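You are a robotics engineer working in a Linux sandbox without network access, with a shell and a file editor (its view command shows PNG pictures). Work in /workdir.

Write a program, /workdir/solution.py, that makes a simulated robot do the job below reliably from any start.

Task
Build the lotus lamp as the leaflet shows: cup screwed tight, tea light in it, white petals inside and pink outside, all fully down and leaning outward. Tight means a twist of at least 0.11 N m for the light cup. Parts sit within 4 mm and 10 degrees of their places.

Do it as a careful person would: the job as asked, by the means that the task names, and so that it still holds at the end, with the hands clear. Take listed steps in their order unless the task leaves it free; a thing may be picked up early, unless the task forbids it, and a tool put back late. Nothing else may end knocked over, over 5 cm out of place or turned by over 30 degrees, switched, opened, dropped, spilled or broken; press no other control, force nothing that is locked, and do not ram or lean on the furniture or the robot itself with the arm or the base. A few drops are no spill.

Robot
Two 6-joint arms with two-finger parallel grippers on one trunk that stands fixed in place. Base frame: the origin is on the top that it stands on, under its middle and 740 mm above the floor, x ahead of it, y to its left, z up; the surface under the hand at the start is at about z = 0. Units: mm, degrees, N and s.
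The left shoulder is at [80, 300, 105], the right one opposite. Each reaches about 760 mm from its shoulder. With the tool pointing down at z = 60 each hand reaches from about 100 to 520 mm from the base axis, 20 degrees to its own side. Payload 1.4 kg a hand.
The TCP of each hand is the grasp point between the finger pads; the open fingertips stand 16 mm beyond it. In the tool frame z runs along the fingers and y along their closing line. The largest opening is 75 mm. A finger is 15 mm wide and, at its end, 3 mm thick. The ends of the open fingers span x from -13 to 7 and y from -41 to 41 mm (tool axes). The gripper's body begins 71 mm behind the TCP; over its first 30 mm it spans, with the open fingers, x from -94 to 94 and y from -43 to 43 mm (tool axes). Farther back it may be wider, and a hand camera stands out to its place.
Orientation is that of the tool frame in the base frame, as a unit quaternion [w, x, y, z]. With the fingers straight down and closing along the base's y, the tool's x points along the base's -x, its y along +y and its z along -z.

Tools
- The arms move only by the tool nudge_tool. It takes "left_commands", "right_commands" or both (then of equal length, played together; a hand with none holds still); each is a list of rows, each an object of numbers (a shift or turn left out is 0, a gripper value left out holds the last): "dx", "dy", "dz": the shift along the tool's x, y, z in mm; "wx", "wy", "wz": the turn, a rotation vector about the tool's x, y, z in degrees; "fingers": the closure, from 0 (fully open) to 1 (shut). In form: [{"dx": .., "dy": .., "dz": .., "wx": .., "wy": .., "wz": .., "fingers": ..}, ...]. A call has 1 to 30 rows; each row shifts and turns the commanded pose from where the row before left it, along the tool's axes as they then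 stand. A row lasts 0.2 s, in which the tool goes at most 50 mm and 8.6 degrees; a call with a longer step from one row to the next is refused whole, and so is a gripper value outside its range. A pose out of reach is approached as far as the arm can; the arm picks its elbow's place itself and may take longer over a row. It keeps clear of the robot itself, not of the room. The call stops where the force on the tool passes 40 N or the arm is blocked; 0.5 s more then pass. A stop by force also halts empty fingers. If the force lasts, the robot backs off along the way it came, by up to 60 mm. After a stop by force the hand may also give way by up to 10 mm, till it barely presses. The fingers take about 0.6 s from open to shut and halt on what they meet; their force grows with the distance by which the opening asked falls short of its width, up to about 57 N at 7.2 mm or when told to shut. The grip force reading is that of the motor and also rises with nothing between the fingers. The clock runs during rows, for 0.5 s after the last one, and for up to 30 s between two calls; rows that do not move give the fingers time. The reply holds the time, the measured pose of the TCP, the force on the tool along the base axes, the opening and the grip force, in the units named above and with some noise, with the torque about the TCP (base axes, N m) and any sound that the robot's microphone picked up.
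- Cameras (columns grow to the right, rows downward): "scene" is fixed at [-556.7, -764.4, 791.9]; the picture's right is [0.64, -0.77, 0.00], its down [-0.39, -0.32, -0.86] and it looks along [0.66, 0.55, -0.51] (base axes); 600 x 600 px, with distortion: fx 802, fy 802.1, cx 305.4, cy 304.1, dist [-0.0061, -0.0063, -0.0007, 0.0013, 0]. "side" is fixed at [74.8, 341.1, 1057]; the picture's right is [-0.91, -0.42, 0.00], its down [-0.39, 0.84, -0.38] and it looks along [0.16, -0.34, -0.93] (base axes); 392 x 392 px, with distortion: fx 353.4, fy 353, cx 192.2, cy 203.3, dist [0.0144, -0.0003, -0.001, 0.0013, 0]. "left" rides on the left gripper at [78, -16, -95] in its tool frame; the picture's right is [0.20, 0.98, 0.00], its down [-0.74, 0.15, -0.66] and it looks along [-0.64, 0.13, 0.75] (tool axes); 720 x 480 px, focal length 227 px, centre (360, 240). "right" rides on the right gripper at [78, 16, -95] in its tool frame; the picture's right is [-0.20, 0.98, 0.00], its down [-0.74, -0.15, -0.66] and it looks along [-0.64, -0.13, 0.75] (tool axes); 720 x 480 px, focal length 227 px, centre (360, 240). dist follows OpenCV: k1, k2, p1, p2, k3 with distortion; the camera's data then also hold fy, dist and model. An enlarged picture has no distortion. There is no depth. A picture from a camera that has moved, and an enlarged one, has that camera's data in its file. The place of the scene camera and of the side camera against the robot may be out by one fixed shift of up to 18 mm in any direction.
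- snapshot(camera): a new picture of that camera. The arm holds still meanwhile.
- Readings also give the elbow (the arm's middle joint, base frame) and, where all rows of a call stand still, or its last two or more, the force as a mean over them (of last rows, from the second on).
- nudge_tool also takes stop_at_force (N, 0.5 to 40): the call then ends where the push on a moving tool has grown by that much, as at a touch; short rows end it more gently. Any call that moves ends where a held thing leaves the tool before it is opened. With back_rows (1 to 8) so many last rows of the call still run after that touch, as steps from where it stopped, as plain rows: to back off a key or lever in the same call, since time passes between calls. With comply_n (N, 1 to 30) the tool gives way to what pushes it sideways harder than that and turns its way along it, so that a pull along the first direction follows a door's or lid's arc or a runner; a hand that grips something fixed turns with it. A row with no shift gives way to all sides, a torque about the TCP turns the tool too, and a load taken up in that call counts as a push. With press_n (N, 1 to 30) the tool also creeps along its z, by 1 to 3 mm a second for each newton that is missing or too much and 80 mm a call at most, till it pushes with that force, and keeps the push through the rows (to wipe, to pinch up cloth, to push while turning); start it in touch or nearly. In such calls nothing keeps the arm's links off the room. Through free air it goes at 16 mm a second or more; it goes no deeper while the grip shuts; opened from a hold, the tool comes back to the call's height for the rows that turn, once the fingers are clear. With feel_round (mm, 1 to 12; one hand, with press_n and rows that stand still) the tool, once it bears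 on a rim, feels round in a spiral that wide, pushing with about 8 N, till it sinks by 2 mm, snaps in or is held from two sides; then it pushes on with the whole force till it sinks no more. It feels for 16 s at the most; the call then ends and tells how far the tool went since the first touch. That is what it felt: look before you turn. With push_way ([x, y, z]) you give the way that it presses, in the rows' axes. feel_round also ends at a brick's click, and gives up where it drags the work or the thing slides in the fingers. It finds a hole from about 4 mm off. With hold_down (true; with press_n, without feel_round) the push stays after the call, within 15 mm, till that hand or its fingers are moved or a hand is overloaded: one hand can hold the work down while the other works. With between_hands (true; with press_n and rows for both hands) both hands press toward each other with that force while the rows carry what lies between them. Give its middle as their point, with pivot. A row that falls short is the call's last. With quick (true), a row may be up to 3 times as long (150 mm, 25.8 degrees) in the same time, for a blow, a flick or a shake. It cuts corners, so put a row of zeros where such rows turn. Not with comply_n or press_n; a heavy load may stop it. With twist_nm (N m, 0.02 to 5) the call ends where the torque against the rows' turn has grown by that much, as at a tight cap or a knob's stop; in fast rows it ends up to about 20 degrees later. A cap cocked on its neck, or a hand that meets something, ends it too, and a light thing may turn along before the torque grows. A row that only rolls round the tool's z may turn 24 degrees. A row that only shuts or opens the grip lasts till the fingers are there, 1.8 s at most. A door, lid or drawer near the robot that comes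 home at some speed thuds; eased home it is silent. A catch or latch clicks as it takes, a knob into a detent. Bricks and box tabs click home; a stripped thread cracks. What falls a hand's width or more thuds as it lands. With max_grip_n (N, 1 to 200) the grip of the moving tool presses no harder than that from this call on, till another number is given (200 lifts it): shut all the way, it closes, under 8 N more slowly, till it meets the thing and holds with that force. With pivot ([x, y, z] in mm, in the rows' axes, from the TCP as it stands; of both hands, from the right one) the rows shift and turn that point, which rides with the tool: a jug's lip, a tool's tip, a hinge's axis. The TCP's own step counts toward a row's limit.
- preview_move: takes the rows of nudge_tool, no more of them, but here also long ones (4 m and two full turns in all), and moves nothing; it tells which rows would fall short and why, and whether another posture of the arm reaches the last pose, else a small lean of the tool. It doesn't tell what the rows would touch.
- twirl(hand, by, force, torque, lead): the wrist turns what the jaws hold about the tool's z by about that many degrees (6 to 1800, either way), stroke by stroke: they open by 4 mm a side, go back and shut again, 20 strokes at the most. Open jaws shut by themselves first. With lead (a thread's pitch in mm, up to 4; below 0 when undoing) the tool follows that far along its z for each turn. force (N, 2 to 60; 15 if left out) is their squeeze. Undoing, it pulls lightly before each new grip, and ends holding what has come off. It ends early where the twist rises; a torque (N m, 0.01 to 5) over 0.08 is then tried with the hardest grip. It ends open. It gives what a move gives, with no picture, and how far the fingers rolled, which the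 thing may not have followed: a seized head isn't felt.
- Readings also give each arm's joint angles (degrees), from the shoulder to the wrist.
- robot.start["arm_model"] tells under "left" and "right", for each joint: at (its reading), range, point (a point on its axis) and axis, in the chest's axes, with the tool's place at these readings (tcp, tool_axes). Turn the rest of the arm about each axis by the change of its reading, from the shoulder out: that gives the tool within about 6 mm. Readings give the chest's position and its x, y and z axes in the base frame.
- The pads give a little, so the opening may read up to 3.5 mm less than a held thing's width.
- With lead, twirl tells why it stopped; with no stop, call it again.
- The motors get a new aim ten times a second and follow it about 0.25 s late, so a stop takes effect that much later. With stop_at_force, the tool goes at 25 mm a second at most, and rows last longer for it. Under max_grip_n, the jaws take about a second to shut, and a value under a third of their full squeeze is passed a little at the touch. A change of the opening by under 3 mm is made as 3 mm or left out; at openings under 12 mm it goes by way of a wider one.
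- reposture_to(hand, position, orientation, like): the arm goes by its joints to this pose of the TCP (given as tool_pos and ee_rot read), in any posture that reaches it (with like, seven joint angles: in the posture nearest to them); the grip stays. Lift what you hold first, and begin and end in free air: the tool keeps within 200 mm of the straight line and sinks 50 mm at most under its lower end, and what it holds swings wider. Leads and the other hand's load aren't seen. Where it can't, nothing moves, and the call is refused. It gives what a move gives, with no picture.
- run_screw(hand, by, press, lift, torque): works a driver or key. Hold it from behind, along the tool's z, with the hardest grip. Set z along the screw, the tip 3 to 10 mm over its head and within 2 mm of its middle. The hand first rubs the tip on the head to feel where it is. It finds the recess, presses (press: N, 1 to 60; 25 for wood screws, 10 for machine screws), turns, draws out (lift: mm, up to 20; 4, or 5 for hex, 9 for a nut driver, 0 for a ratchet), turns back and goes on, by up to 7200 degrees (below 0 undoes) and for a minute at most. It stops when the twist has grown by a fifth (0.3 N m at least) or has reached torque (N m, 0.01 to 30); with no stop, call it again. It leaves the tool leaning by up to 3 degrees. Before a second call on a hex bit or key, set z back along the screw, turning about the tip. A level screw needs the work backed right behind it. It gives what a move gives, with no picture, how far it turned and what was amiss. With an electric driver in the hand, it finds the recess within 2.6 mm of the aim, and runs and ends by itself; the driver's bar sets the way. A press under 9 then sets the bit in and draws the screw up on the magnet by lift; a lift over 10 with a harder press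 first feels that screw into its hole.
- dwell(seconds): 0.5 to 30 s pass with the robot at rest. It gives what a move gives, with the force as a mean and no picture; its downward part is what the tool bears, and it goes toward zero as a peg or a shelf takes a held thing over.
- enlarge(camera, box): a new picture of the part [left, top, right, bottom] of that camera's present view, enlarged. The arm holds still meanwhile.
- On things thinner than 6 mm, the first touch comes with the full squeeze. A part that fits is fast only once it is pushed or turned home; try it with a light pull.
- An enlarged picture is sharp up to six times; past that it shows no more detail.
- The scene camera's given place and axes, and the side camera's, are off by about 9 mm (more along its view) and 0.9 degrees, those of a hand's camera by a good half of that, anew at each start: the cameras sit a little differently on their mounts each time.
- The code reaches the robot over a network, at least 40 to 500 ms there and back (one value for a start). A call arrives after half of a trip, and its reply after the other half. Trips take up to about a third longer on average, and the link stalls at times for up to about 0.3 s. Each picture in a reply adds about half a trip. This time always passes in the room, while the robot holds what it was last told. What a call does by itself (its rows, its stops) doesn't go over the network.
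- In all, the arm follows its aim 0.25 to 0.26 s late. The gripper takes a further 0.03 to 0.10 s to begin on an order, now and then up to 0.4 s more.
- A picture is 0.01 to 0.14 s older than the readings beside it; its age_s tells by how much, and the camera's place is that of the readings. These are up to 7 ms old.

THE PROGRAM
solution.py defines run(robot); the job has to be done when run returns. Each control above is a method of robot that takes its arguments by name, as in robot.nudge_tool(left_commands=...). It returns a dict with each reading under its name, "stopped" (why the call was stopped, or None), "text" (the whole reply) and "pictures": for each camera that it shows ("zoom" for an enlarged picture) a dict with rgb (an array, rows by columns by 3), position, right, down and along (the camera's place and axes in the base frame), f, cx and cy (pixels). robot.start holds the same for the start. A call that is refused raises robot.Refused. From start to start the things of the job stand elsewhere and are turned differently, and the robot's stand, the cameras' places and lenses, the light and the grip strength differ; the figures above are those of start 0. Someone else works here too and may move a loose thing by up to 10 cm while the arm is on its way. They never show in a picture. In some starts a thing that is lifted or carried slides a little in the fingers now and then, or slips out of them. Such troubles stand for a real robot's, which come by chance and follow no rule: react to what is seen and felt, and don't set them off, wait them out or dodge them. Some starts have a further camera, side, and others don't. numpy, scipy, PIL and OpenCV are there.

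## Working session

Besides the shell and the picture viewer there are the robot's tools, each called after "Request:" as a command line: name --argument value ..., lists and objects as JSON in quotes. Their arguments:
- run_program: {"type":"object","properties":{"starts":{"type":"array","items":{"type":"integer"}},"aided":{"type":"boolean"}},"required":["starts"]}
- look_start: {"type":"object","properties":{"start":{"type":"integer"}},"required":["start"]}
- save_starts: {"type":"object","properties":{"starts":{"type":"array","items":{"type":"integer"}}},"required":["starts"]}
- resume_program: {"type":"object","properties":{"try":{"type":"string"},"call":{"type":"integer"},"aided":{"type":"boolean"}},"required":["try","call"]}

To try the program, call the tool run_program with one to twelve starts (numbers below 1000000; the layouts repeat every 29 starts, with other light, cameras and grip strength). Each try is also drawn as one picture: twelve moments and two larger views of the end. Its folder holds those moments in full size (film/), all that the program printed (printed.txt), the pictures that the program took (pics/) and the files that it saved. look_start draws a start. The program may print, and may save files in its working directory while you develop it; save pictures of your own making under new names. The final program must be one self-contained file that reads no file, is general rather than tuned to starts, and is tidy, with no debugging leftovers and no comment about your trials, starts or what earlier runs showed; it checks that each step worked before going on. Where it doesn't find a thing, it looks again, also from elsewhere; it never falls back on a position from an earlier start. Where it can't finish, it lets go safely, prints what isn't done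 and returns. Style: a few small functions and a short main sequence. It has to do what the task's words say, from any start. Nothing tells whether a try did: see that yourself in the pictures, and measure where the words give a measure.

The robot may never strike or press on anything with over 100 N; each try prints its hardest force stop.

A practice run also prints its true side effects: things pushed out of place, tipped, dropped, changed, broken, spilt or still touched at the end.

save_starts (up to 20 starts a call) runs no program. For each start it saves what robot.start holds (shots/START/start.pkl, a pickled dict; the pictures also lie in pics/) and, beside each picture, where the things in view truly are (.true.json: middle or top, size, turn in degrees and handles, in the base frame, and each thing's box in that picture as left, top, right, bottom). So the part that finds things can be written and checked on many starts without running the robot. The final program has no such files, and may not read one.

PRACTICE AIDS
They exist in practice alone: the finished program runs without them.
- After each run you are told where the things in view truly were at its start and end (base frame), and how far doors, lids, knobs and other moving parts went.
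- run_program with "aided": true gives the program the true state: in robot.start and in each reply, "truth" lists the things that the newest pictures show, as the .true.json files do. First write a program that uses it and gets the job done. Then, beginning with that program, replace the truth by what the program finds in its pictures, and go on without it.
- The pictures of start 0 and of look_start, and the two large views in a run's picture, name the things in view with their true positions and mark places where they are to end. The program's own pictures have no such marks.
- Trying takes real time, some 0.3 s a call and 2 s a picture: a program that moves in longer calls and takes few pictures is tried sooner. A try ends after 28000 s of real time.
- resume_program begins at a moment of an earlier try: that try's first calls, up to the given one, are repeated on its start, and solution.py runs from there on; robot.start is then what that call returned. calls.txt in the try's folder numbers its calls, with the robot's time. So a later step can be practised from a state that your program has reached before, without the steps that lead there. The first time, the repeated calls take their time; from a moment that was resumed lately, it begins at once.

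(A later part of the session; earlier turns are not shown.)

View /workdir/dev/v.png

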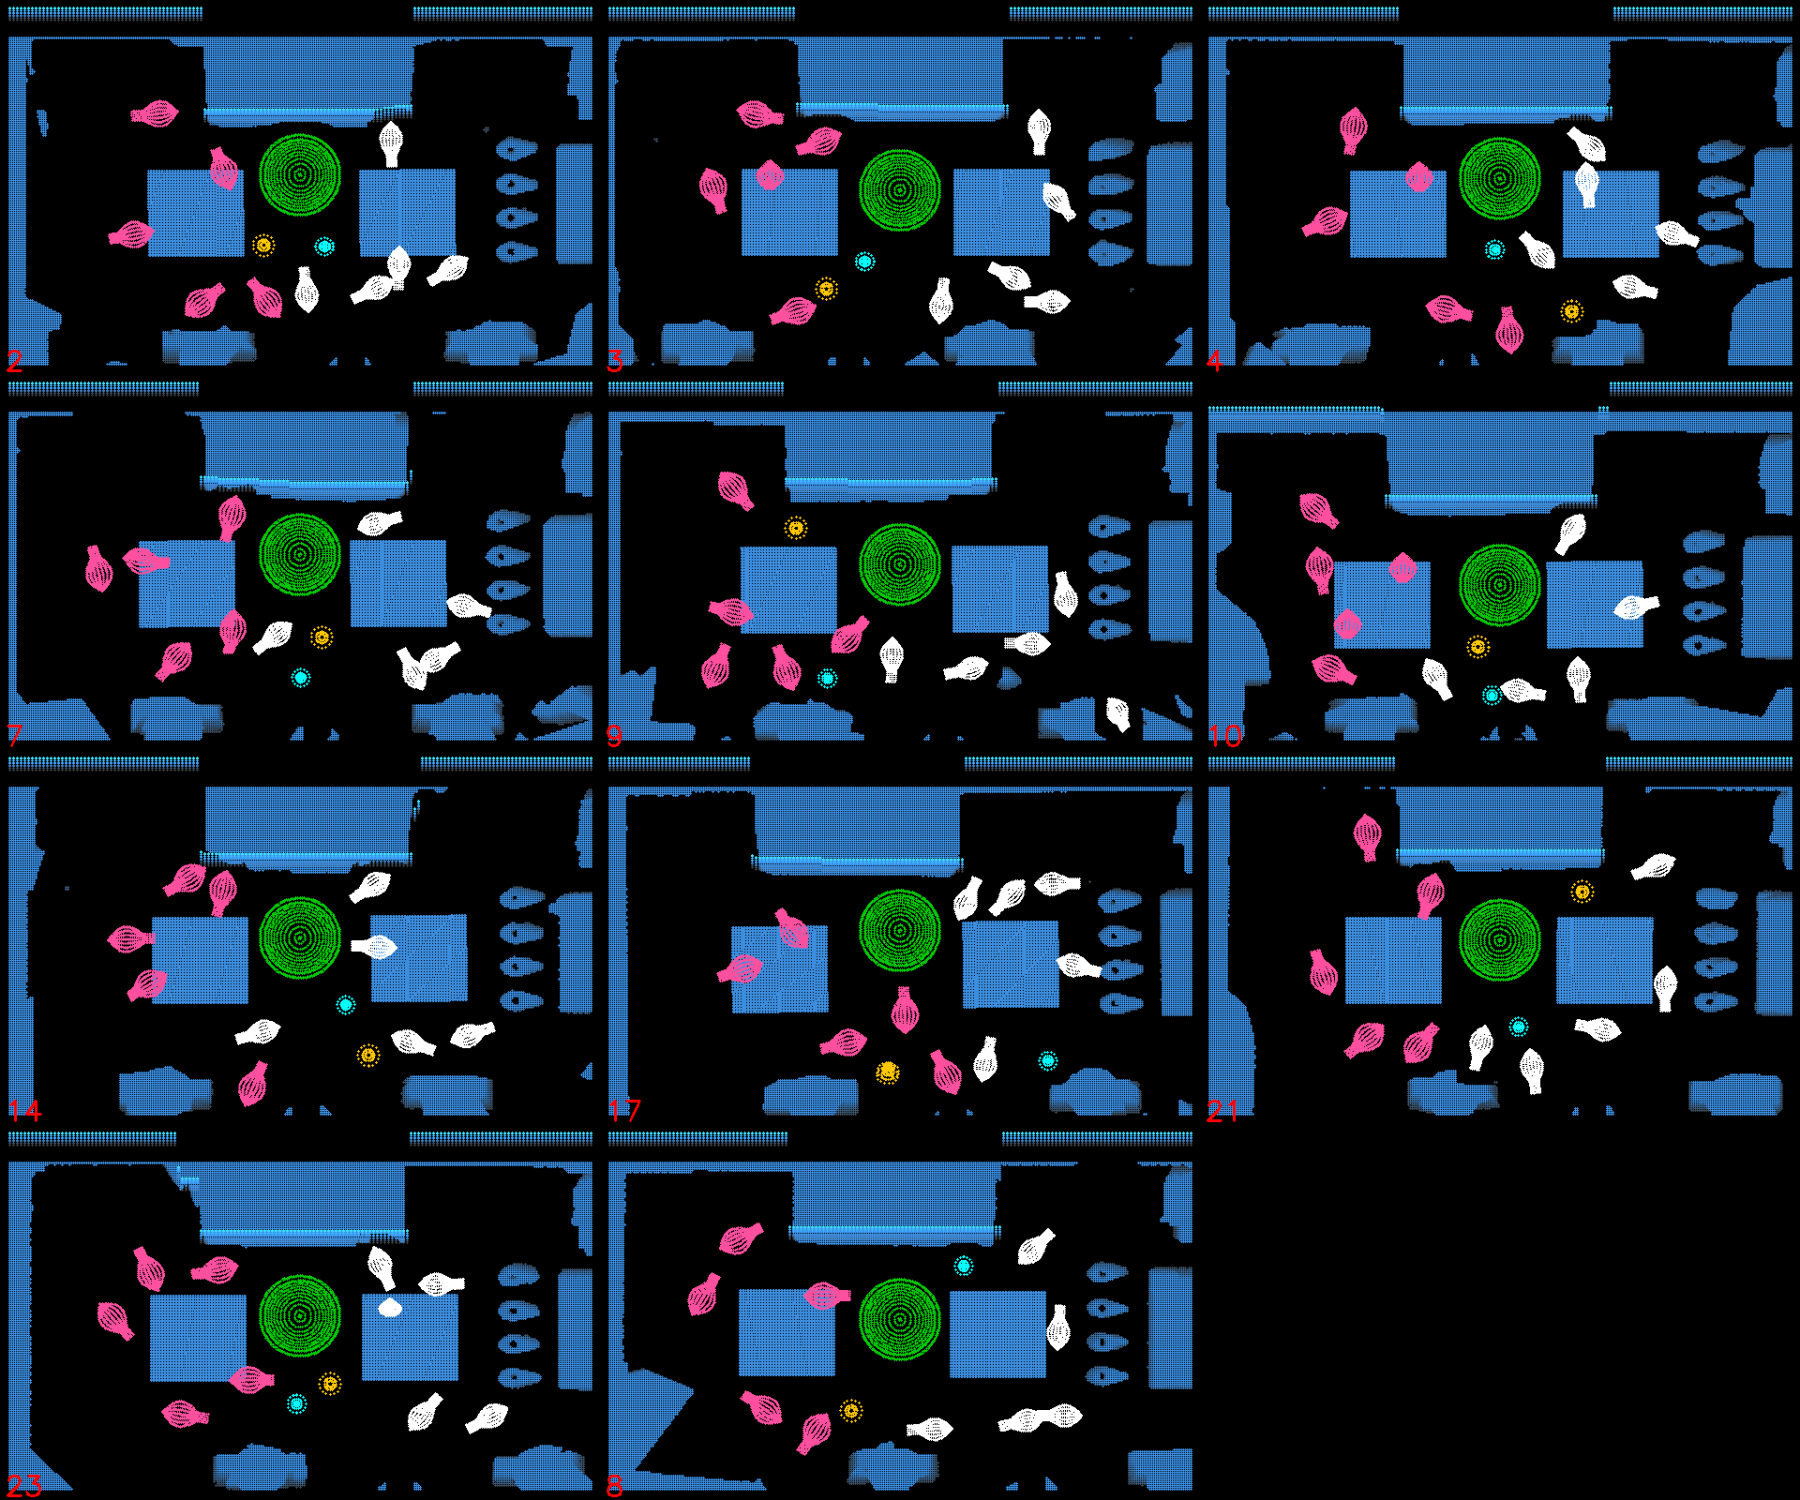

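```bash
cd /workdir; wc -l src/*.py dev/*.py; cat src/a_geometry.py src/b_parts.py
```

```text
   109 src/a_geometry.py
   128 src/b_parts.py
   153 src/c_arm.py
   167 src/d_view.py
    80 src/e_calibrate.py
   232 src/f_cell.py
    85 src/g_setup.py
   159 src/g_survey.py
   105 src/h_grips.py
   122 src/i_hands.py
    22 src/j_lamp.py
    45 dev/aid.py
    78 dev/basefit.py
    45 dev/cal0.py
    35 dev/calfit.py
    38 dev/col.py
    24 dev/fake.py
    61 dev/hooks.py
    59 dev/kin.py
    28 dev/lab.py
    28 dev/load.py
    12 dev/mk.py
    11 dev/mont.py
    10 dev/ov.py
    77 dev/petfit.py
    30 dev/plan.py
     9 dev/rectify.py
    49 dev/rob.py
    22 dev/sag.py
    17 dev/sag2.py
    23 dev/sag3.py
    45 dev/study.py
    30 dev/study2.py
    11 dev/survey.py
    13 dev/sv.py
    17 dev/t1.py
     8 dev/t10.py
    25 dev/t11.py
    21 dev/t12.py
     7 dev/t13.py
     7 dev/t14.py
    24 dev/t15.py
    21 dev/t2.py
    10 dev/t3.py
    34 dev/t4.py
     7 dev/t5.py
    20 dev/t6.py
    38 dev/t7.py
    25 dev/t8.py
    15 dev/t9.py
    30 dev/vis.py
  2471 total
"""Builds the lotus lamp: cup, tea light, five white petals, five pink petals.

The arms are first calibrated against the lamp's base with their own cameras. Parts are found by
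colour and measured by fitting their outlines. A petal is picked where it lies, passed between the
hands till it is held upright by the edges of its blade, and pushed into its slot.
Units: mm, degrees, N. Poses are 4 x 4 matrices; the table is z = 0.
"""
import functools
from dataclasses import dataclass

import cv2
import numpy as np
from scipy import ndimage
from scipy.optimize import least_squares
from scipy.spatial import cKDTree
from scipy.spatial.distance import cdist
from scipy.spatial.transform import Rotation

cv2.setNumThreads(1)
RNG = np.random.default_rng(0)


class Trouble(Exception):
    """A step did not work."""


# ---------------------------------------------------------------- poses

def turn(axis, degrees):
    """Rotation(s) about the axis 'x', 'y' or 'z'."""
    a = np.radians(np.asarray(degrees, float))
    i, j = {'x': (1, 2), 'y': (2, 0), 'z': (0, 1)}[axis]
    T = np.tile(np.eye(4), a.shape + (1, 1))
    T[..., i, i] = T[..., j, j] = np.cos(a)
    T[..., j, i] = np.sin(a)
    T[..., i, j] = -np.sin(a)
    return T


def shift(x=0., y=0., z=0.):
    offset = np.stack(np.broadcast_arrays(x, y, z), -1)
    T = np.tile(np.eye(4), offset.shape[:-1] + (1, 1))
    T[..., :3, 3] = offset
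    return T


def motion(x):
    """Pose(s) from a shift and a rotation vector."""
    x = np.asarray(x, float)
    T = shift(x[..., 0], x[..., 1], x[..., 2])
    T.reshape(-1, 4, 4)[:, :3, :3] = Rotation.from_rotvec(x.reshape(-1, 6)[:, 3:], degrees=True).as_matrix()
    return T


def twist(T):
    """Shift and rotation vector of pose(s)."""
    return np.concatenate([T[..., :3, 3], Rotation.from_matrix(T[..., :3, :3]).as_rotvec(degrees=True)], -1)


def apply(T, points):
    """Points (n x 3, or one) moved by pose(s)."""
    points = np.asarray(points, float)
    moved = np.atleast_2d(points) @ np.swapaxes(T[..., :3, :3], -1, -2) + T[..., None, :3, 3]
    return moved[..., 0, :] if points.ndim == 1 else moved


def norm(v):
    return np.linalg.norm(v, axis=-1)


def unit(v):
    return v / np.maximum(norm(v), 1e-9)[..., None]


def apart(A, B):
    """Distance and angle between two poses."""
    d = twist(inv(A) @ B)
    return norm(d[..., :3]), norm(d[..., 3:])


def circle(radius, z=0., count=36):
    a = np.linspace(0, 2 * np.pi, count, endpoint=False)
    return np.stack([radius * np.cos(a), radius * np.sin(a), np.full(count, float(z))], 1)


def grid(*axes):
    return np.stack(np.meshgrid(*axes, indexing='ij'), -1).reshape(-1, len(axes)).astype(float)


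def facing(direction):
    """Rotation(s) that point z along the direction(s)."""
    x, y, z = np.moveaxis(unit(direction), -1, 0)
    return turn('z', np.degrees(np.arctan2(y, x))) @ turn('y', np.degrees(np.arccos(z)))


def upright(T):
    """The pose set level on the table."""
    return shift(*T[:2, 3]) @ turn('z', twist(T)[5])


def between(A, B, step=6., angle=3.):
    """Poses along the straight way from A (left out) to B."""
    change = twist(inv(A) @ B)
    count = int(max(norm(change[:3]) / step, norm(change[3:]) / angle)) + 1
    return A @ motion(np.linspace(0, 1, count + 1)[1:, None] * change)


inv = np.linalg.inv



# ---------------------------------------------------------------- the parts

YELLOW_TOP, GREEN_TOP, STUD_TOP, SLOT_DEPTH = 53., 40.9, 64., 19.


class Part:
    """A part made of convex solids, each given by its colour and its corners."""
    redundancy = 4      # so many neighbouring edge points share their errors

    def __init__(self, name, solids, skin, probes):
        self.name, self.solids, self.skin = name, solids, skin
        self.probes = probes    # each is a colour, points that have it, and points nearby that don't
        self.centre = skin.mean(0)
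        self.balls = skin[cKDTree(skin).query(np.unique(np.round(skin / 9) * 9, axis=0))[1]]

    def guesses(self, pose):
        """Poses that may be meant by this rough one, each with how far off it may be."""
        if pose[2, 2] > .8 and pose[2, 3] < 15:
            return [(upright(shift(*apply(pose, self.centre))), (6, 6, 2, .3, .3, .3))]
        return [(pose @ shift(*self.centre) @ turn('x', flip) @ shift(*-self.centre), (6, 6, 6, 15, 15, 15)) for flip in (0, 180)]

    def edges(self, view, pose):
        """For each solid: its colour, points of its outline, and their outward normals in the picture."""
        outlines = []
        for colour, corners in self.solids:
            pixels = view.project(apply(pose, corners))
            hull = cv2.convexHull(pixels.astype(np.float32), returnPoints=False)[:, 0]
            normals = unit(pixels[np.roll(hull, -1)] - pixels[hull])[:, ::-1] * [1, -1]
            outlines.append((colour, corners[hull], normals, (normals * pixels[hull]).sum(1)))
        for k, (colour, corners, normals, _) in enumerate(outlines):
            sides = np.roll(corners, -1, 0) - corners
            ends = np.cumsum(norm(sides))
            stations = np.arange(1, ends[-1], 2.)
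            i = np.searchsorted(ends, stations)
            points = apply(pose, corners[i] + sides[i] * (1 - (ends[i] - stations) / norm(sides[i]))[:, None])
            pixels = view.project(points)
            outside = np.all([((pixels @ n.T - d).max(1) > 1.5) | (j == k) for j, (_, _, n, d) in enumerate(outlines)], 0)
            yield colour, points[outside], normals[i][outside]


def lathed(name, *solids):
    """A round part; each solid is a colour and a list of (radius, height)."""
    skin = [circle(r * share, z, 16) for _, rings in solids for r, z in rings for share in (1, .55)]
    colour, ((radius, low), (_, high)) = solids[0]
    probes = [(colour, np.vstack([circle(radius - 2, low + 2, 12), circle(radius - 2, high - 2, 12), circle(8, high - 2, 4)]),
               np.vstack([circle(radius + 9, high, 12), circle(radius + 12, low, 12)]))]
    return Part(name, [(colour, np.vstack([circle(r, z) for r, z in rings])) for colour, rings in solids], np.vstack(skin), probes)


class Petal(Part):
    """A petal. Its frame is at the foot of the tab: z up the tab, y the way the blade leans."""
    KNEE, FOLD, THICK = 24., 16., 5.5
    STATIONS = np.array([0, .2, .38, .52, .68, .86, 1])

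    def __init__(self, colour, length, widths, lean, ring, top, phase):
        self.colour, self.length, self.widths = colour, length, widths
        self.slots = turn('z', phase - 90 + 72 * np.arange(5)) @ shift(0, ring, top)
        self.knee = shift(z=self.KNEE) @ turn('x', -lean)
        half = self.half(self.STATIONS, (0, 1))
        tab = np.vstack([grid((-8.3, 8.3), (-2.3, 2.3), [0]), grid((-9, 9), (-3, 3), (1, 25))])
        skin = np.vstack([self.surface(20, 4), grid(np.linspace(-9, 9, 5), (-3, 3), np.linspace(0, 24, 7))])
        inside, outside = [self.half(np.linspace(.06, .94, 8), shares, (0,), more) for shares, more in (((.3, .85), 0), ((1,), 6))]
        probes = [(colour, np.vstack([inside, inside * [-1, 1, 1]]), np.vstack([outside, outside * [-1, 1, 1]])),
                  ('white', grid((-6, 6), [0], (3, 9, 15, 21)), np.vstack([grid((-15, 15), [0], (2, 10)), grid((-5, 5), [0], [-6])]))]
        super().__init__(colour + ' petal', [('white', tab), (colour, half), (colour, half * [-1, 1, 1])], skin, probes)

    def half(self, along, across, faces=(-THICK / 2, THICK / 2), more=0.):
        """Points on both faces of one half of the blade, at these shares of its length and width."""
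        x, y, z = grid(across, faces, along).T
        x = x * np.interp(z, self.STATIONS, self.widths) + more
        return apply(self.knee @ turn('z', -self.FOLD), np.c_[x, y, z * self.length])

    def guesses(self, pose):
        chord = shift(*self.centre) @ facing(apply(self.knee, (0, 0, self.length)))
        return [(pose @ chord @ turn('z', flip) @ inv(chord), (6, 6, 6, 10, 10, 10)) for flip in (0, 180)]

    def surface(self, along, across):
        half = self.half(np.linspace(0, 1, along), np.linspace(0, 1, across))
        return np.vstack([half, half * [-1, 1, 1]])


WHITE = Petal('white', 70., (9, 16.9, 22.4, 23.4, 20.2, 11.3, .3), 18., 37.5, YELLOW_TOP, 0)
PINK = Petal('pink', 75.8, (9, 20.1, 26.8, 28., 24.1, 13.4, .3), 42., 60., GREEN_TOP, 36)
CUP = lathed('cup', ('gold', [(22.8, 14), (22.8, 28)]), ('gold', [(12, 0), (12, 14)]))
LIGHT = lathed('tea light', ('white', [(19, 0), (19, 24)]), ('yellow', [(2.5, 24), (5, 32), (.5, 45)]))
DRUM = lathed('yellow tier', ('yellow', [(48.85, GREEN_TOP), (48.85, YELLOW_TOP)]))
RACK = Part('rack', [('wood', grid((-90, 90), (-100, 100), (0, 27)))],
            np.array([point for point in grid(np.linspace(-90, 90, 61), np.linspace(-100, 100, 67), np.linspace(0, 27, 10))
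                      if (abs(point) > [89, 99, 26]).any()]),
            [('wood', grid(np.linspace(-85, 85, 6), np.linspace(-95, 95, 6), [26]),
              np.vstack([grid((-100, 100), np.linspace(-95, 95, 6), [26]), grid(np.linspace(-85, 85, 6), (-110, 110), [26])]))])


class Base:
    """The lamp's base. It is measured by the rims of its yellow top and of its ten slots."""
    centre, redundancy = np.array([0, 0, YELLOW_TOP]), 1
    slots = np.concatenate([WHITE.slots, PINK.slots])
    skin = np.vstack([circle(r, z, int(1.3 * r)) for r, z in (
        (12, 53), (24, 53), (34, 53), (42, 53), (49, 53), (49, 47), (56, 41), (62, 41), (68, 41), (73.6, 41),
        (73.6, 35), (76, 29), (84, 26), (86, 18), (86, 8))] + [circle(3, STUD_TOP, 4)])

    def __init__(self):
        long = grid(np.linspace(-7.5, 7.5, 8), (-3.4, 3.4), [0])
        short = grid((-9.55, 9.55), (-1.8, 0, 1.8), [0])
        rim, inward = np.vstack([long, short]), -np.sign(np.vstack([long * [0, 1, 0], short * [1, 0, 0]]))
        self.rims = np.vstack([circle(48.85, YELLOW_TOP, 90), *apply(self.slots, rim)])
        self.beyond = np.vstack([circle(49.85, YELLOW_TOP, 90), *apply(self.slots, rim + inward)])

    def edges(self, view, pose):
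        points, beyond = apply(pose, self.rims), apply(pose, self.beyond)
        pixels = view.project(points)
        tangents = view.project(points + np.cross(beyond - points, pose[:3, 2])) - pixels
        normals = unit(tangents)[:, ::-1] * [1, -1]
        yield 'light', points, normals * np.sign((normals * (view.project(beyond) - pixels)).sum(1))[:, None]


@dataclass(eq=False)
class Thing:
    part: Part
    pose: np.ndarray

    def skin(self):
        return apply(self.pose, self.part.skin)


BASE = Base()
```

```bash
cd /workdir; cat src/c_arm.py src/d_view.py
```

```text
# ---------------------------------------------------------------- the arms

UPPER, FORE, CRANK, WRIST, HAND, OFFSET = 264., 245., 60., 73.9, 166.4, 43.7
LOW = np.array([-148, -88, 2, -88, -88, -118.])
HIGH = np.array([148, 118, 175, 88, 88, 118.])
LEVERS = np.radians([400, 450, 350, 220, 200, 110])
LINKS = (('z', (0, 0, 0)), ('y', (20, 0, 0)), ('y', (0, 0, UPPER)), ('y', (-CRANK, 0, FORE)),
         ('x', (0, 0, WRIST)), ('z', (0, 0, 0)))
FINGER_ROWS = ((13.5, -2, 4.5, 2.3, 3), (7, -8, 4, 2.8, 4), (0, -14, 4, 3.5, 4), (-8, -20, 3, 4.5, 4),
               (-18, -27, 2, 6.5, 4), (-30, -34, 0, 9, 4), (-44, -48, -4, 13, 4))
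LINK_BALLS = {3: [(0, 0, 0, 44), (0, 0, 40, 36), (-66, 0, 74, 42)],
              2: [(-55, 0, z, 40) for z in (20, 70, 120, 170, 210)],
              1: [(0, 0, 264, 55)] + [(0, 0, z, 42) for z in (180, 120, 60)],
              0: [(0, 0, -60, 50), (15, 0, 0, 55)]}
OUTERMOST = [0, 1, 4, 5, 14, 15, 20, 21, 30, 31, 36, 37, 46, 47, 52, 53, 54, 55, 58, 59, 62, 63, 64, 67, 83, 84]
LUMPS = {'finger': slice(0, 64, 2), 'thumb': slice(1, 64, 2), 'palm': slice(64, 84), 'camera': slice(84, 90),
         'wrist': slice(90, 93), 'forearm': slice(93, 98), 'upper arm': slice(98, 102), 'shoulder': slice(102, 104)}


def chain(q):
    """The six link frames and the tool frame, from the shoulder's frame."""
    frames, T = [], np.eye(4)
    for k, (axis, offset) in enumerate(LINKS):
        T = T @ shift(*offset) @ turn(axis, q[..., k])
        frames.append(T)
    return frames + [T @ shift(OFFSET, 0, HAND)]


def unchain(T):
    """Joint angles for tool pose(s), and by how much they are within reach."""
    x, z = T[..., :3, 0], T[..., :3, 2]
    w = T[..., :3, 3] - HAND * z - OFFSET * x
    swing = np.arctan2(w[..., 1], w[..., 0])
    c, s = np.cos(swing), np.sin(swing)
    (x_out, x_left), (z_out, z_left) = [(c * v[..., 0] + s * v[..., 1], c * v[..., 1] - s * v[..., 0]) for v in (x, z)]
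    yaw = np.arcsin(np.clip(-z_left, -1, 1))
    pitch = np.arctan2(z_out, z[..., 2]) % (2 * np.pi)
    out, up = norm(w[..., :2]) - 20 - WRIST * np.sin(pitch), w[..., 2] - WRIST * np.cos(pitch)
    fore, span = np.hypot(FORE, CRANK), np.hypot(out, up)
    bend = np.arccos(np.clip((span ** 2 - UPPER ** 2 - fore ** 2) / (2 * UPPER * fore), -1, 1))
    lift = np.arctan2(out, up) - np.arctan2(fore * np.sin(bend), UPPER + fore * np.cos(bend))
    elbow = bend + np.arctan2(CRANK, FORE)
    roll = np.arctan2(x_left * np.cos(yaw) + (x_out * np.sin(pitch) + x[..., 2] * np.cos(pitch)) * np.sin(yaw),
                      x_out * np.cos(pitch) - x[..., 2] * np.sin(pitch))
    q = np.degrees(np.stack([swing, lift, elbow, pitch - lift - elbow, yaw, roll], -1))
    return q, np.minimum(UPPER + fore - span, norm(w[..., :2]) - 50) / 2


def sag(q):
    """How far each joint gives way under the arm's weight, by its softness and its play."""
    lift, fore, pitch = np.moveaxis(np.radians(np.cumsum(q[..., 1:4], -1)), -1, 0)
    yaw = np.radians(q[..., 4])
    wrist = (1.2 + .67 * np.cos(yaw)) * np.sin(pitch) - .09 * np.cos(pitch)
    elbow = wrist + 5.13 * np.sin(fore) - 1.44 * np.cos(fore)
    torques = np.stack([0 * yaw, elbow + 7.97 * np.sin(lift), elbow, wrist, .67 * np.cos(pitch) * np.sin(yaw), 0 * yaw], -1)
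    return torques * [0, .045, .07, .22, .3, 0] + np.tanh(torques / .1) * [0, .15, 0, .13, .15, 0]


@functools.cache
def shut_gripper(side):
    balls = [(x, s * r, z, r) for z, x0, x1, r, n in FINGER_ROWS for x in np.linspace(x0, x1, n) for s in (-1, 1)]
    balls += [(x, s * 19, -62, 14) for x in np.linspace(-84, -4, 5) for s in (-1, 1)]
    balls += [(x, y, -75, 14) for x in (-80, -56, -32, -8) for y in (-33, -11, 11, 33)]
    balls += [(-44, 0, z, 32) for z in (-105, -135, -165)] + [(-76, 0, -98, 20), (85, -17 * side, -104, 22)]
    balls += [(x, -side * (x + 20) / 6, -115, 8) for x in (-5, 10, 25, 40, 55)]
    return np.array(balls, float)


def gripper_balls(side, width):
    """Centres (in the tool frame) and radii of balls that fill the gripper at these opening(s)."""
    balls = shut_gripper(side)
    jaws = np.sign(balls[:, :3]) * [0, .5, 0] * (np.arange(len(balls)) < 64)[:, None]
    return balls[:, :3] + np.multiply.outer(width, jaws), balls[:, 3]


class Arm:
    """An arm with its camera. Joint angles q are as read; `errors` tells how the real arm differs:
    six joint offsets, the camera's place on the hand, and the shoulder's place on the table."""
    DOUBT = np.array([.5, .5, .6, 3, 2, 2.5, 3, 3, 8, .3, .3, .3, 12, 6, 3, .5, .5, .1])

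    def __init__(self, name, start):
        self.name, self.side = name, 1 if name == 'left' else -1
        self.shoulder = shift(60, 300 * self.side, 105)
        self.lens = (shift(78, -16.2 * self.side, -95) @ turn('z', -90 - 11.7 * self.side)
                     @ turn('x', 41.05) @ turn('z', 180))
        self.rest = np.array([45. * self.side, -25, 105, 60, 0, 0])
        self.errors = np.zeros(len(self.DOUBT))
        self.table_tone = table_tone(start['pictures'][name]['rgb'])
        self.load = self.grip = self.hold = None    # the part in the hand, how it is held, its pose in the tool frame
        self.pinching = False
        self.read(start)
        self.aim, self.trim = self.reading, np.zeros(6)
        self.padding = np.minimum(.03 * norm(self.balls(self.rest, 0)[0] - self.tool(self.rest)[:3, 3]), 8)

    def read(self, reply):
        self.reading = shift(*reply[self.name + '_tool_pos'])
        self.reading[:3, :3] = Rotation.from_quat(np.roll(reply[self.name + '_ee_rot'], -1)).as_matrix()
        self.q = unchain(inv(self.shoulder) @ self.reading)[0]
        self.width, self.force = reply[self.name + '_width'], np.array(reply[self.name + '_contact_force'])

    def goal(self):
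        """The joint angles that the arm was last sent to."""
        return unchain(inv(self.shoulder) @ self.aim)[0] - self.trim

    def frames(self, q, errors=None):
        errors = self.errors if errors is None else errors
        mount = self.shoulder @ motion(errors[12:])
        return [mount @ frame for frame in chain(q + errors[:6] + sag(q + errors[:6]))]

    def tool(self, q=None):
        return self.frames(self.q if q is None else q)[-1]

    def eye(self, errors=None):
        """The camera's pose in the tool frame."""
        return self.lens @ motion((self.errors if errors is None else errors)[6:12])

    def camera(self, q, errors=None):
        return self.frames(q, errors)[-1] @ self.eye(errors)

    def solve(self, T):
        """Joint angles for true tool pose(s), and their distance from the arm's limits."""
        q, spare = unchain(inv(self.shoulder @ motion(self.errors[12:])) @ T)
        q = q - sag(q - sag(q)) - self.errors[:6]
        return q, np.minimum(spare, np.minimum(q - LOW, HIGH - q).min(-1))

    def balls(self, q, width=None):
        """Centres and radii of balls that fill the arm, in the order of LUMPS."""
        frames = self.frames(q)
        centres, radii = gripper_balls(self.side, self.width if width is None else width)
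        links = [(frames[link], np.array(balls, float)) for link, balls in LINK_BALLS.items()]
        return (np.concatenate([apply(frames[-1], centres)] + [apply(T, balls[:, :3]) for T, balls in links], -2),
                np.concatenate([radii] + [balls[:, 3] for _, balls in links]))

    def guard(self, q, width):
        """The gap between the hand and the rest of the robot, as the robot itself reckons it from its readings."""
        frames = [self.shoulder @ frame for frame in chain(q)]
        centres, radii = gripper_balls(self.side, width)
        centres, radii = apply(frames[-1], centres[..., OUTERMOST, :]), radii[OUTERMOST]
        gaps = [norm(np.maximum(abs(centres - middle) - half, 0)) - radii
                for middle, half in (((60, 300 * self.side, 0), (42, 104, 70)), ((0, 0, 0), (52, 52, 75)))]
        gaps += [norm(centres - apply(frames[link], ball[:3])[..., None, :]) - radii - ball[3]
                 for link in (1, 0) for ball in LINK_BALLS[link]]
        return np.min(gaps, (0, -1))

    def body(self):
        """Balls that fill the arm as it stands, with its load."""
        centres, radii = self.balls(self.q)
        if not self.load:
            return centres, radii
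        load = apply(self.tool() @ self.hold, self.load.balls)
        return np.vstack([centres, load]), np.r_[radii, np.full(len(load), 2.)]


# ---------------------------------------------------------------- pictures

OTHER, TABLE, ROSE, PALE, GREY, YELLOW, GREEN, WOOD, HIDDEN = range(9)
LOOKS = {'white': {PALE: 1, GREY: .7}, 'pink': {ROSE: 1}, 'yellow': {YELLOW: 1, WOOD: .7}, 'wood': {WOOD: 1},
         'gold': {YELLOW: 1, WOOD: 1, GREEN: 1, PALE: .7, GREY: .7, OTHER: .7}}


def tones(rgb):
    """Redness, blueness and lightness of each pixel."""
    r, g, b = cv2.split(np.log(cv2.GaussianBlur(rgb.astype(np.float32), (0, 0), .9) + 4))
    return np.dstack([r - g, b - g, g])


def table_tone(rgb):
    """The tone of the table, the bluest large surface; all colours are judged against it."""
    pixels = tones(rgb)[::4, ::4].reshape(-1, 3)
    pixels = pixels[pixels[:, 2] > 3.7]
    blue = pixels[:, 1] - pixels[:, 0]
    tone = np.median(pixels[(blue > np.percentile(blue, 82)) & (blue < np.percentile(blue, 92))], 0)
    for _ in range(4):
        tone = np.median(pixels[norm(pixels[:, :2] - tone[:2]) < .1], 0)
    return tone


def label(red, blue, light):
    plain = (abs(red - .22) < .15) & (abs(blue + .2) < .17)
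    table = (abs(red) < .16) & (abs(blue) < .13) & (blue - red > -.13) | (abs(red + .15) < .15) & (abs(blue - .12) < .12)
    rules = {TABLE: table, ROSE: (red > .42) & (blue > -.2) & (blue < .35 * red), PALE: plain & (light > .1),
             GREY: plain, YELLOW: (blue < -.95) & (red > .2), GREEN: (red < -.05) & (blue < -.3),
             WOOD: (blue < -.37) & (red > .1)}
    return np.select(list(rules.values()), list(rules), OTHER).astype(np.uint8)


class View:
    """A hand camera's picture, with each pixel labelled by its colour."""

    def __init__(self, arm, picture):
        self.arm, self.focal = arm, picture['f']
        self.slack = .01    # by how much the camera's place may be out
        self.centre = np.array([picture['cx'], picture['cy']]) - .5
        reading = arm.reading.copy()
        axes = np.array([picture[axis] for axis in ('right', 'down', 'along')]).T
        reading[:3, :3] = Rotation.from_matrix(axes @ arm.lens[:3, :3].T).as_matrix()
        self.q = unchain(inv(arm.shoulder) @ reading)[0]
        self.place(arm.camera(self.q))
        red, blue, light = cv2.split(tones(picture['rgb']) - arm.table_tone)
        self.labels, self.light = label(red, blue, light), np.exp(light / 2).astype(np.float16)

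    def place(self, pose):
        self.pose, self.inverse = pose, inv(pose)

    def project(self, points):
        seen = apply(self.inverse, points)
        return self.focal * seen[..., :2] / np.maximum(seen[..., 2:], 1) + self.centre

    def scale(self, points):
        """Pixels to the millimetre at these points."""
        return self.focal / np.maximum(apply(self.inverse, points)[..., 2], 1)

    def pick(self, image, pixels, outside):
        x, y = np.moveaxis(np.rint(np.clip(pixels, -1, 1e4)).astype(np.int32), -1, 0)
        height, width = image.shape
        inside = (x >= 0) & (y >= 0) & (x < width) & (y < height)
        return np.where(inside, image[np.clip(y, 0, height - 1), np.clip(x, 0, width - 1)], outside)

    def colours(self, points):
        return self.pick(self.labels, self.project(points), HIDDEN)

    def hide(self, centres, radii):
        """Marks the convex hull of these balls as hidden."""
        front = apply(self.inverse, centres)[:, 2] > radii + 5
        rings = facing(centres[front] - self.pose[:3, 3])[:, None] @ np.c_[circle(1, count=10), np.zeros(10)][..., None]
        points = centres[front, None] + rings[..., :3, 0] * radii[front, None, None]
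        if len(points):
            pixels = np.clip(self.project(points.reshape(-1, 3)), -8000, 8000).astype(np.int32)
            cv2.fillConvexPoly(self.labels, cv2.convexHull(pixels), HIDDEN)

    def field(self, colour, pixels):
        """How much these pixels look like the inside of a solid of that colour; nan where it can't be told."""
        labels = self.pick(self.labels, pixels, HIDDEN)
        if colour == 'light':
            covered = np.isin(labels, (HIDDEN, ROSE, PALE, GREY, TABLE))
            return np.where(covered, np.nan, 2 * self.pick(self.light, pixels, 0).astype(float))
        return likeness(colour)[labels]

    def match(self, colour, points, normals, reach):
        """How far along their normals (mm) these edge points lie from the edges seen, and how clear these are."""
        scale = self.scale(points)
        spacing = np.maximum(reach * scale / 10, .5)
        offsets = spacing[:, None] * np.arange(-13, 14)
        beside = normals[:, None, ::-1] * [1, -1] * np.array([-1, 0, 1])[:, None, None, None]
        values = self.field(colour, self.project(points)[:, None] + offsets[..., None] * normals[:, None] + beside).mean(0)
        drop = sum(w * (values[:, 3 - k:24 - k] - values[:, 3 + k:24 + k]) for k, w in ((1, .5), (2, .3), (3, .2)))
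        visible = np.isfinite(drop[:, 10]) & ((colour == 'light') | ~(values[:, 6:21] > .6).all(1))
        drop, offsets = np.nan_to_num(drop), offsets[:, 3:24]
        best = (drop * (1 - .004 * np.arange(-10, 11) ** 2)).argmax(1)[:, None]
        weights = np.maximum(drop, 0) ** 2 * (abs(np.arange(21) - best) <= 3) + 1e-9
        clear = np.take_along_axis(drop, best, 1)[:, 0] > (.12 if colour == 'light' else .35)
        return (weights * offsets).sum(1) / weights.sum(1) / scale, clear & visible, visible


def shown(part, pose, views):
    """The share of the part's middle that has its colour in these pictures; what is hidden counts half."""
    colour, points, _ = part.probes[0]
    values = np.concatenate([view.field(colour, view.project(apply(pose, points))) for view in views])
    return (np.nansum(values) + 2) / (np.isfinite(values).sum() + 3)


def likeness(colour):
    return np.array([LOOKS[colour].get(kind, 0) for kind in range(HIDDEN)] + [np.nan])


@dataclass
class Fit:
    pose: np.ndarray
    share: float    # of the visible outline that lies on edges in the pictures
    count: int      # of the edge points that do
    spread: np.ndarray  # covariance of a shift and a turn about the shape's centre
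    shifts: np.ndarray  # of the shape in each view, within its slack


def edge_equations(shape, pose, view, reach, level):
    """For each edge found: how a small motion of the shape moves it, how far it is off, and its noise."""
    equations, visible = [], 0
    for colour, points, normals in shape.edges(view, pose):
        points, normals = points[points[:, 2] > level], normals[points[:, 2] > level]
        miss, found, seen = view.match(colour, points, normals, reach)
        rays = apply(view.inverse, points)
        push = np.c_[normals, -(normals * rays[:, :2]).sum(1) / rays[:, 2]] @ view.pose[:3, :3].T
        lever = np.radians(np.cross(points - apply(pose, shape.centre), push))
        equations.append(np.c_[push, lever, miss, np.hypot(.2, .5 / view.scale(points))][found])
        visible += seen.sum()
    return np.vstack(equations), visible


def fit(shape, pose, views, doubt=(6, 6, 6, 8, 8, 8), reaches=(6, 4, 3, 2, 1.2, 1), level=-99.):
    """The pose near `pose` that lays the shape's edges above that level on the pictures. `doubt` tells how far off
    it may be (standard deviations, or a covariance), and each view's slack how far off its camera may be."""
    doubt = np.asarray(doubt, float)
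    prior = np.diag(1 / np.repeat([1., 1.] + [view.slack for view in views], 3) ** 2)
    prior[:6, :6] = inv(doubt if doubt.ndim == 2 else np.diag(doubt ** 2))
    total = np.zeros(len(prior))
    for reach in reaches:
        blocks, visible = [], 0
        for k, view in enumerate(views):
            rows, seen = edge_equations(shape, shift(*total[6 + 3 * k:9 + 3 * k]) @ pose, view, reach, level)
            blocks.append(np.c_[rows[:, :6], np.kron(np.eye(len(views))[k], rows[:, :3]), rows[:, 6:]])
            visible += seen
        rows = np.vstack(blocks)
        slopes, miss, noise = rows[:, :-2], rows[:, -2], np.maximum(rows[:, -1], (reach - 1) / 4)
        step = np.zeros(len(prior))
        for tolerance in (4, 2, 1.5, 1.5):
            weights = 1 / (noise ** 2 + ((miss - slopes @ step) / tolerance) ** 2) / shape.redundancy
            normal = (slopes.T * weights) @ slopes + prior
            step = np.linalg.solve(normal, (slopes.T * weights) @ miss - prior @ total)
        total += step
        pivot = shift(*apply(pose, shape.centre))
        pose = pivot @ motion(step[:6]) @ inv(pivot) @ pose
    count = int((abs(miss - slopes @ step) < 2 * noise).sum())
    return Fit(pose, count / max(visible, 1), count, inv(normal)[:6, :6], total[6:].reshape(-1, 3))


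def best_fit(part, guesses, views, reaches=(8, 6, 4, 3, 2, 1.2, 1), level=-99.):
    fits = [fit(part, pose, views, doubt, reaches, level) for pose, doubt in guesses]
    return max(fits, key=lambda found: found.share * found.count ** .5)
```

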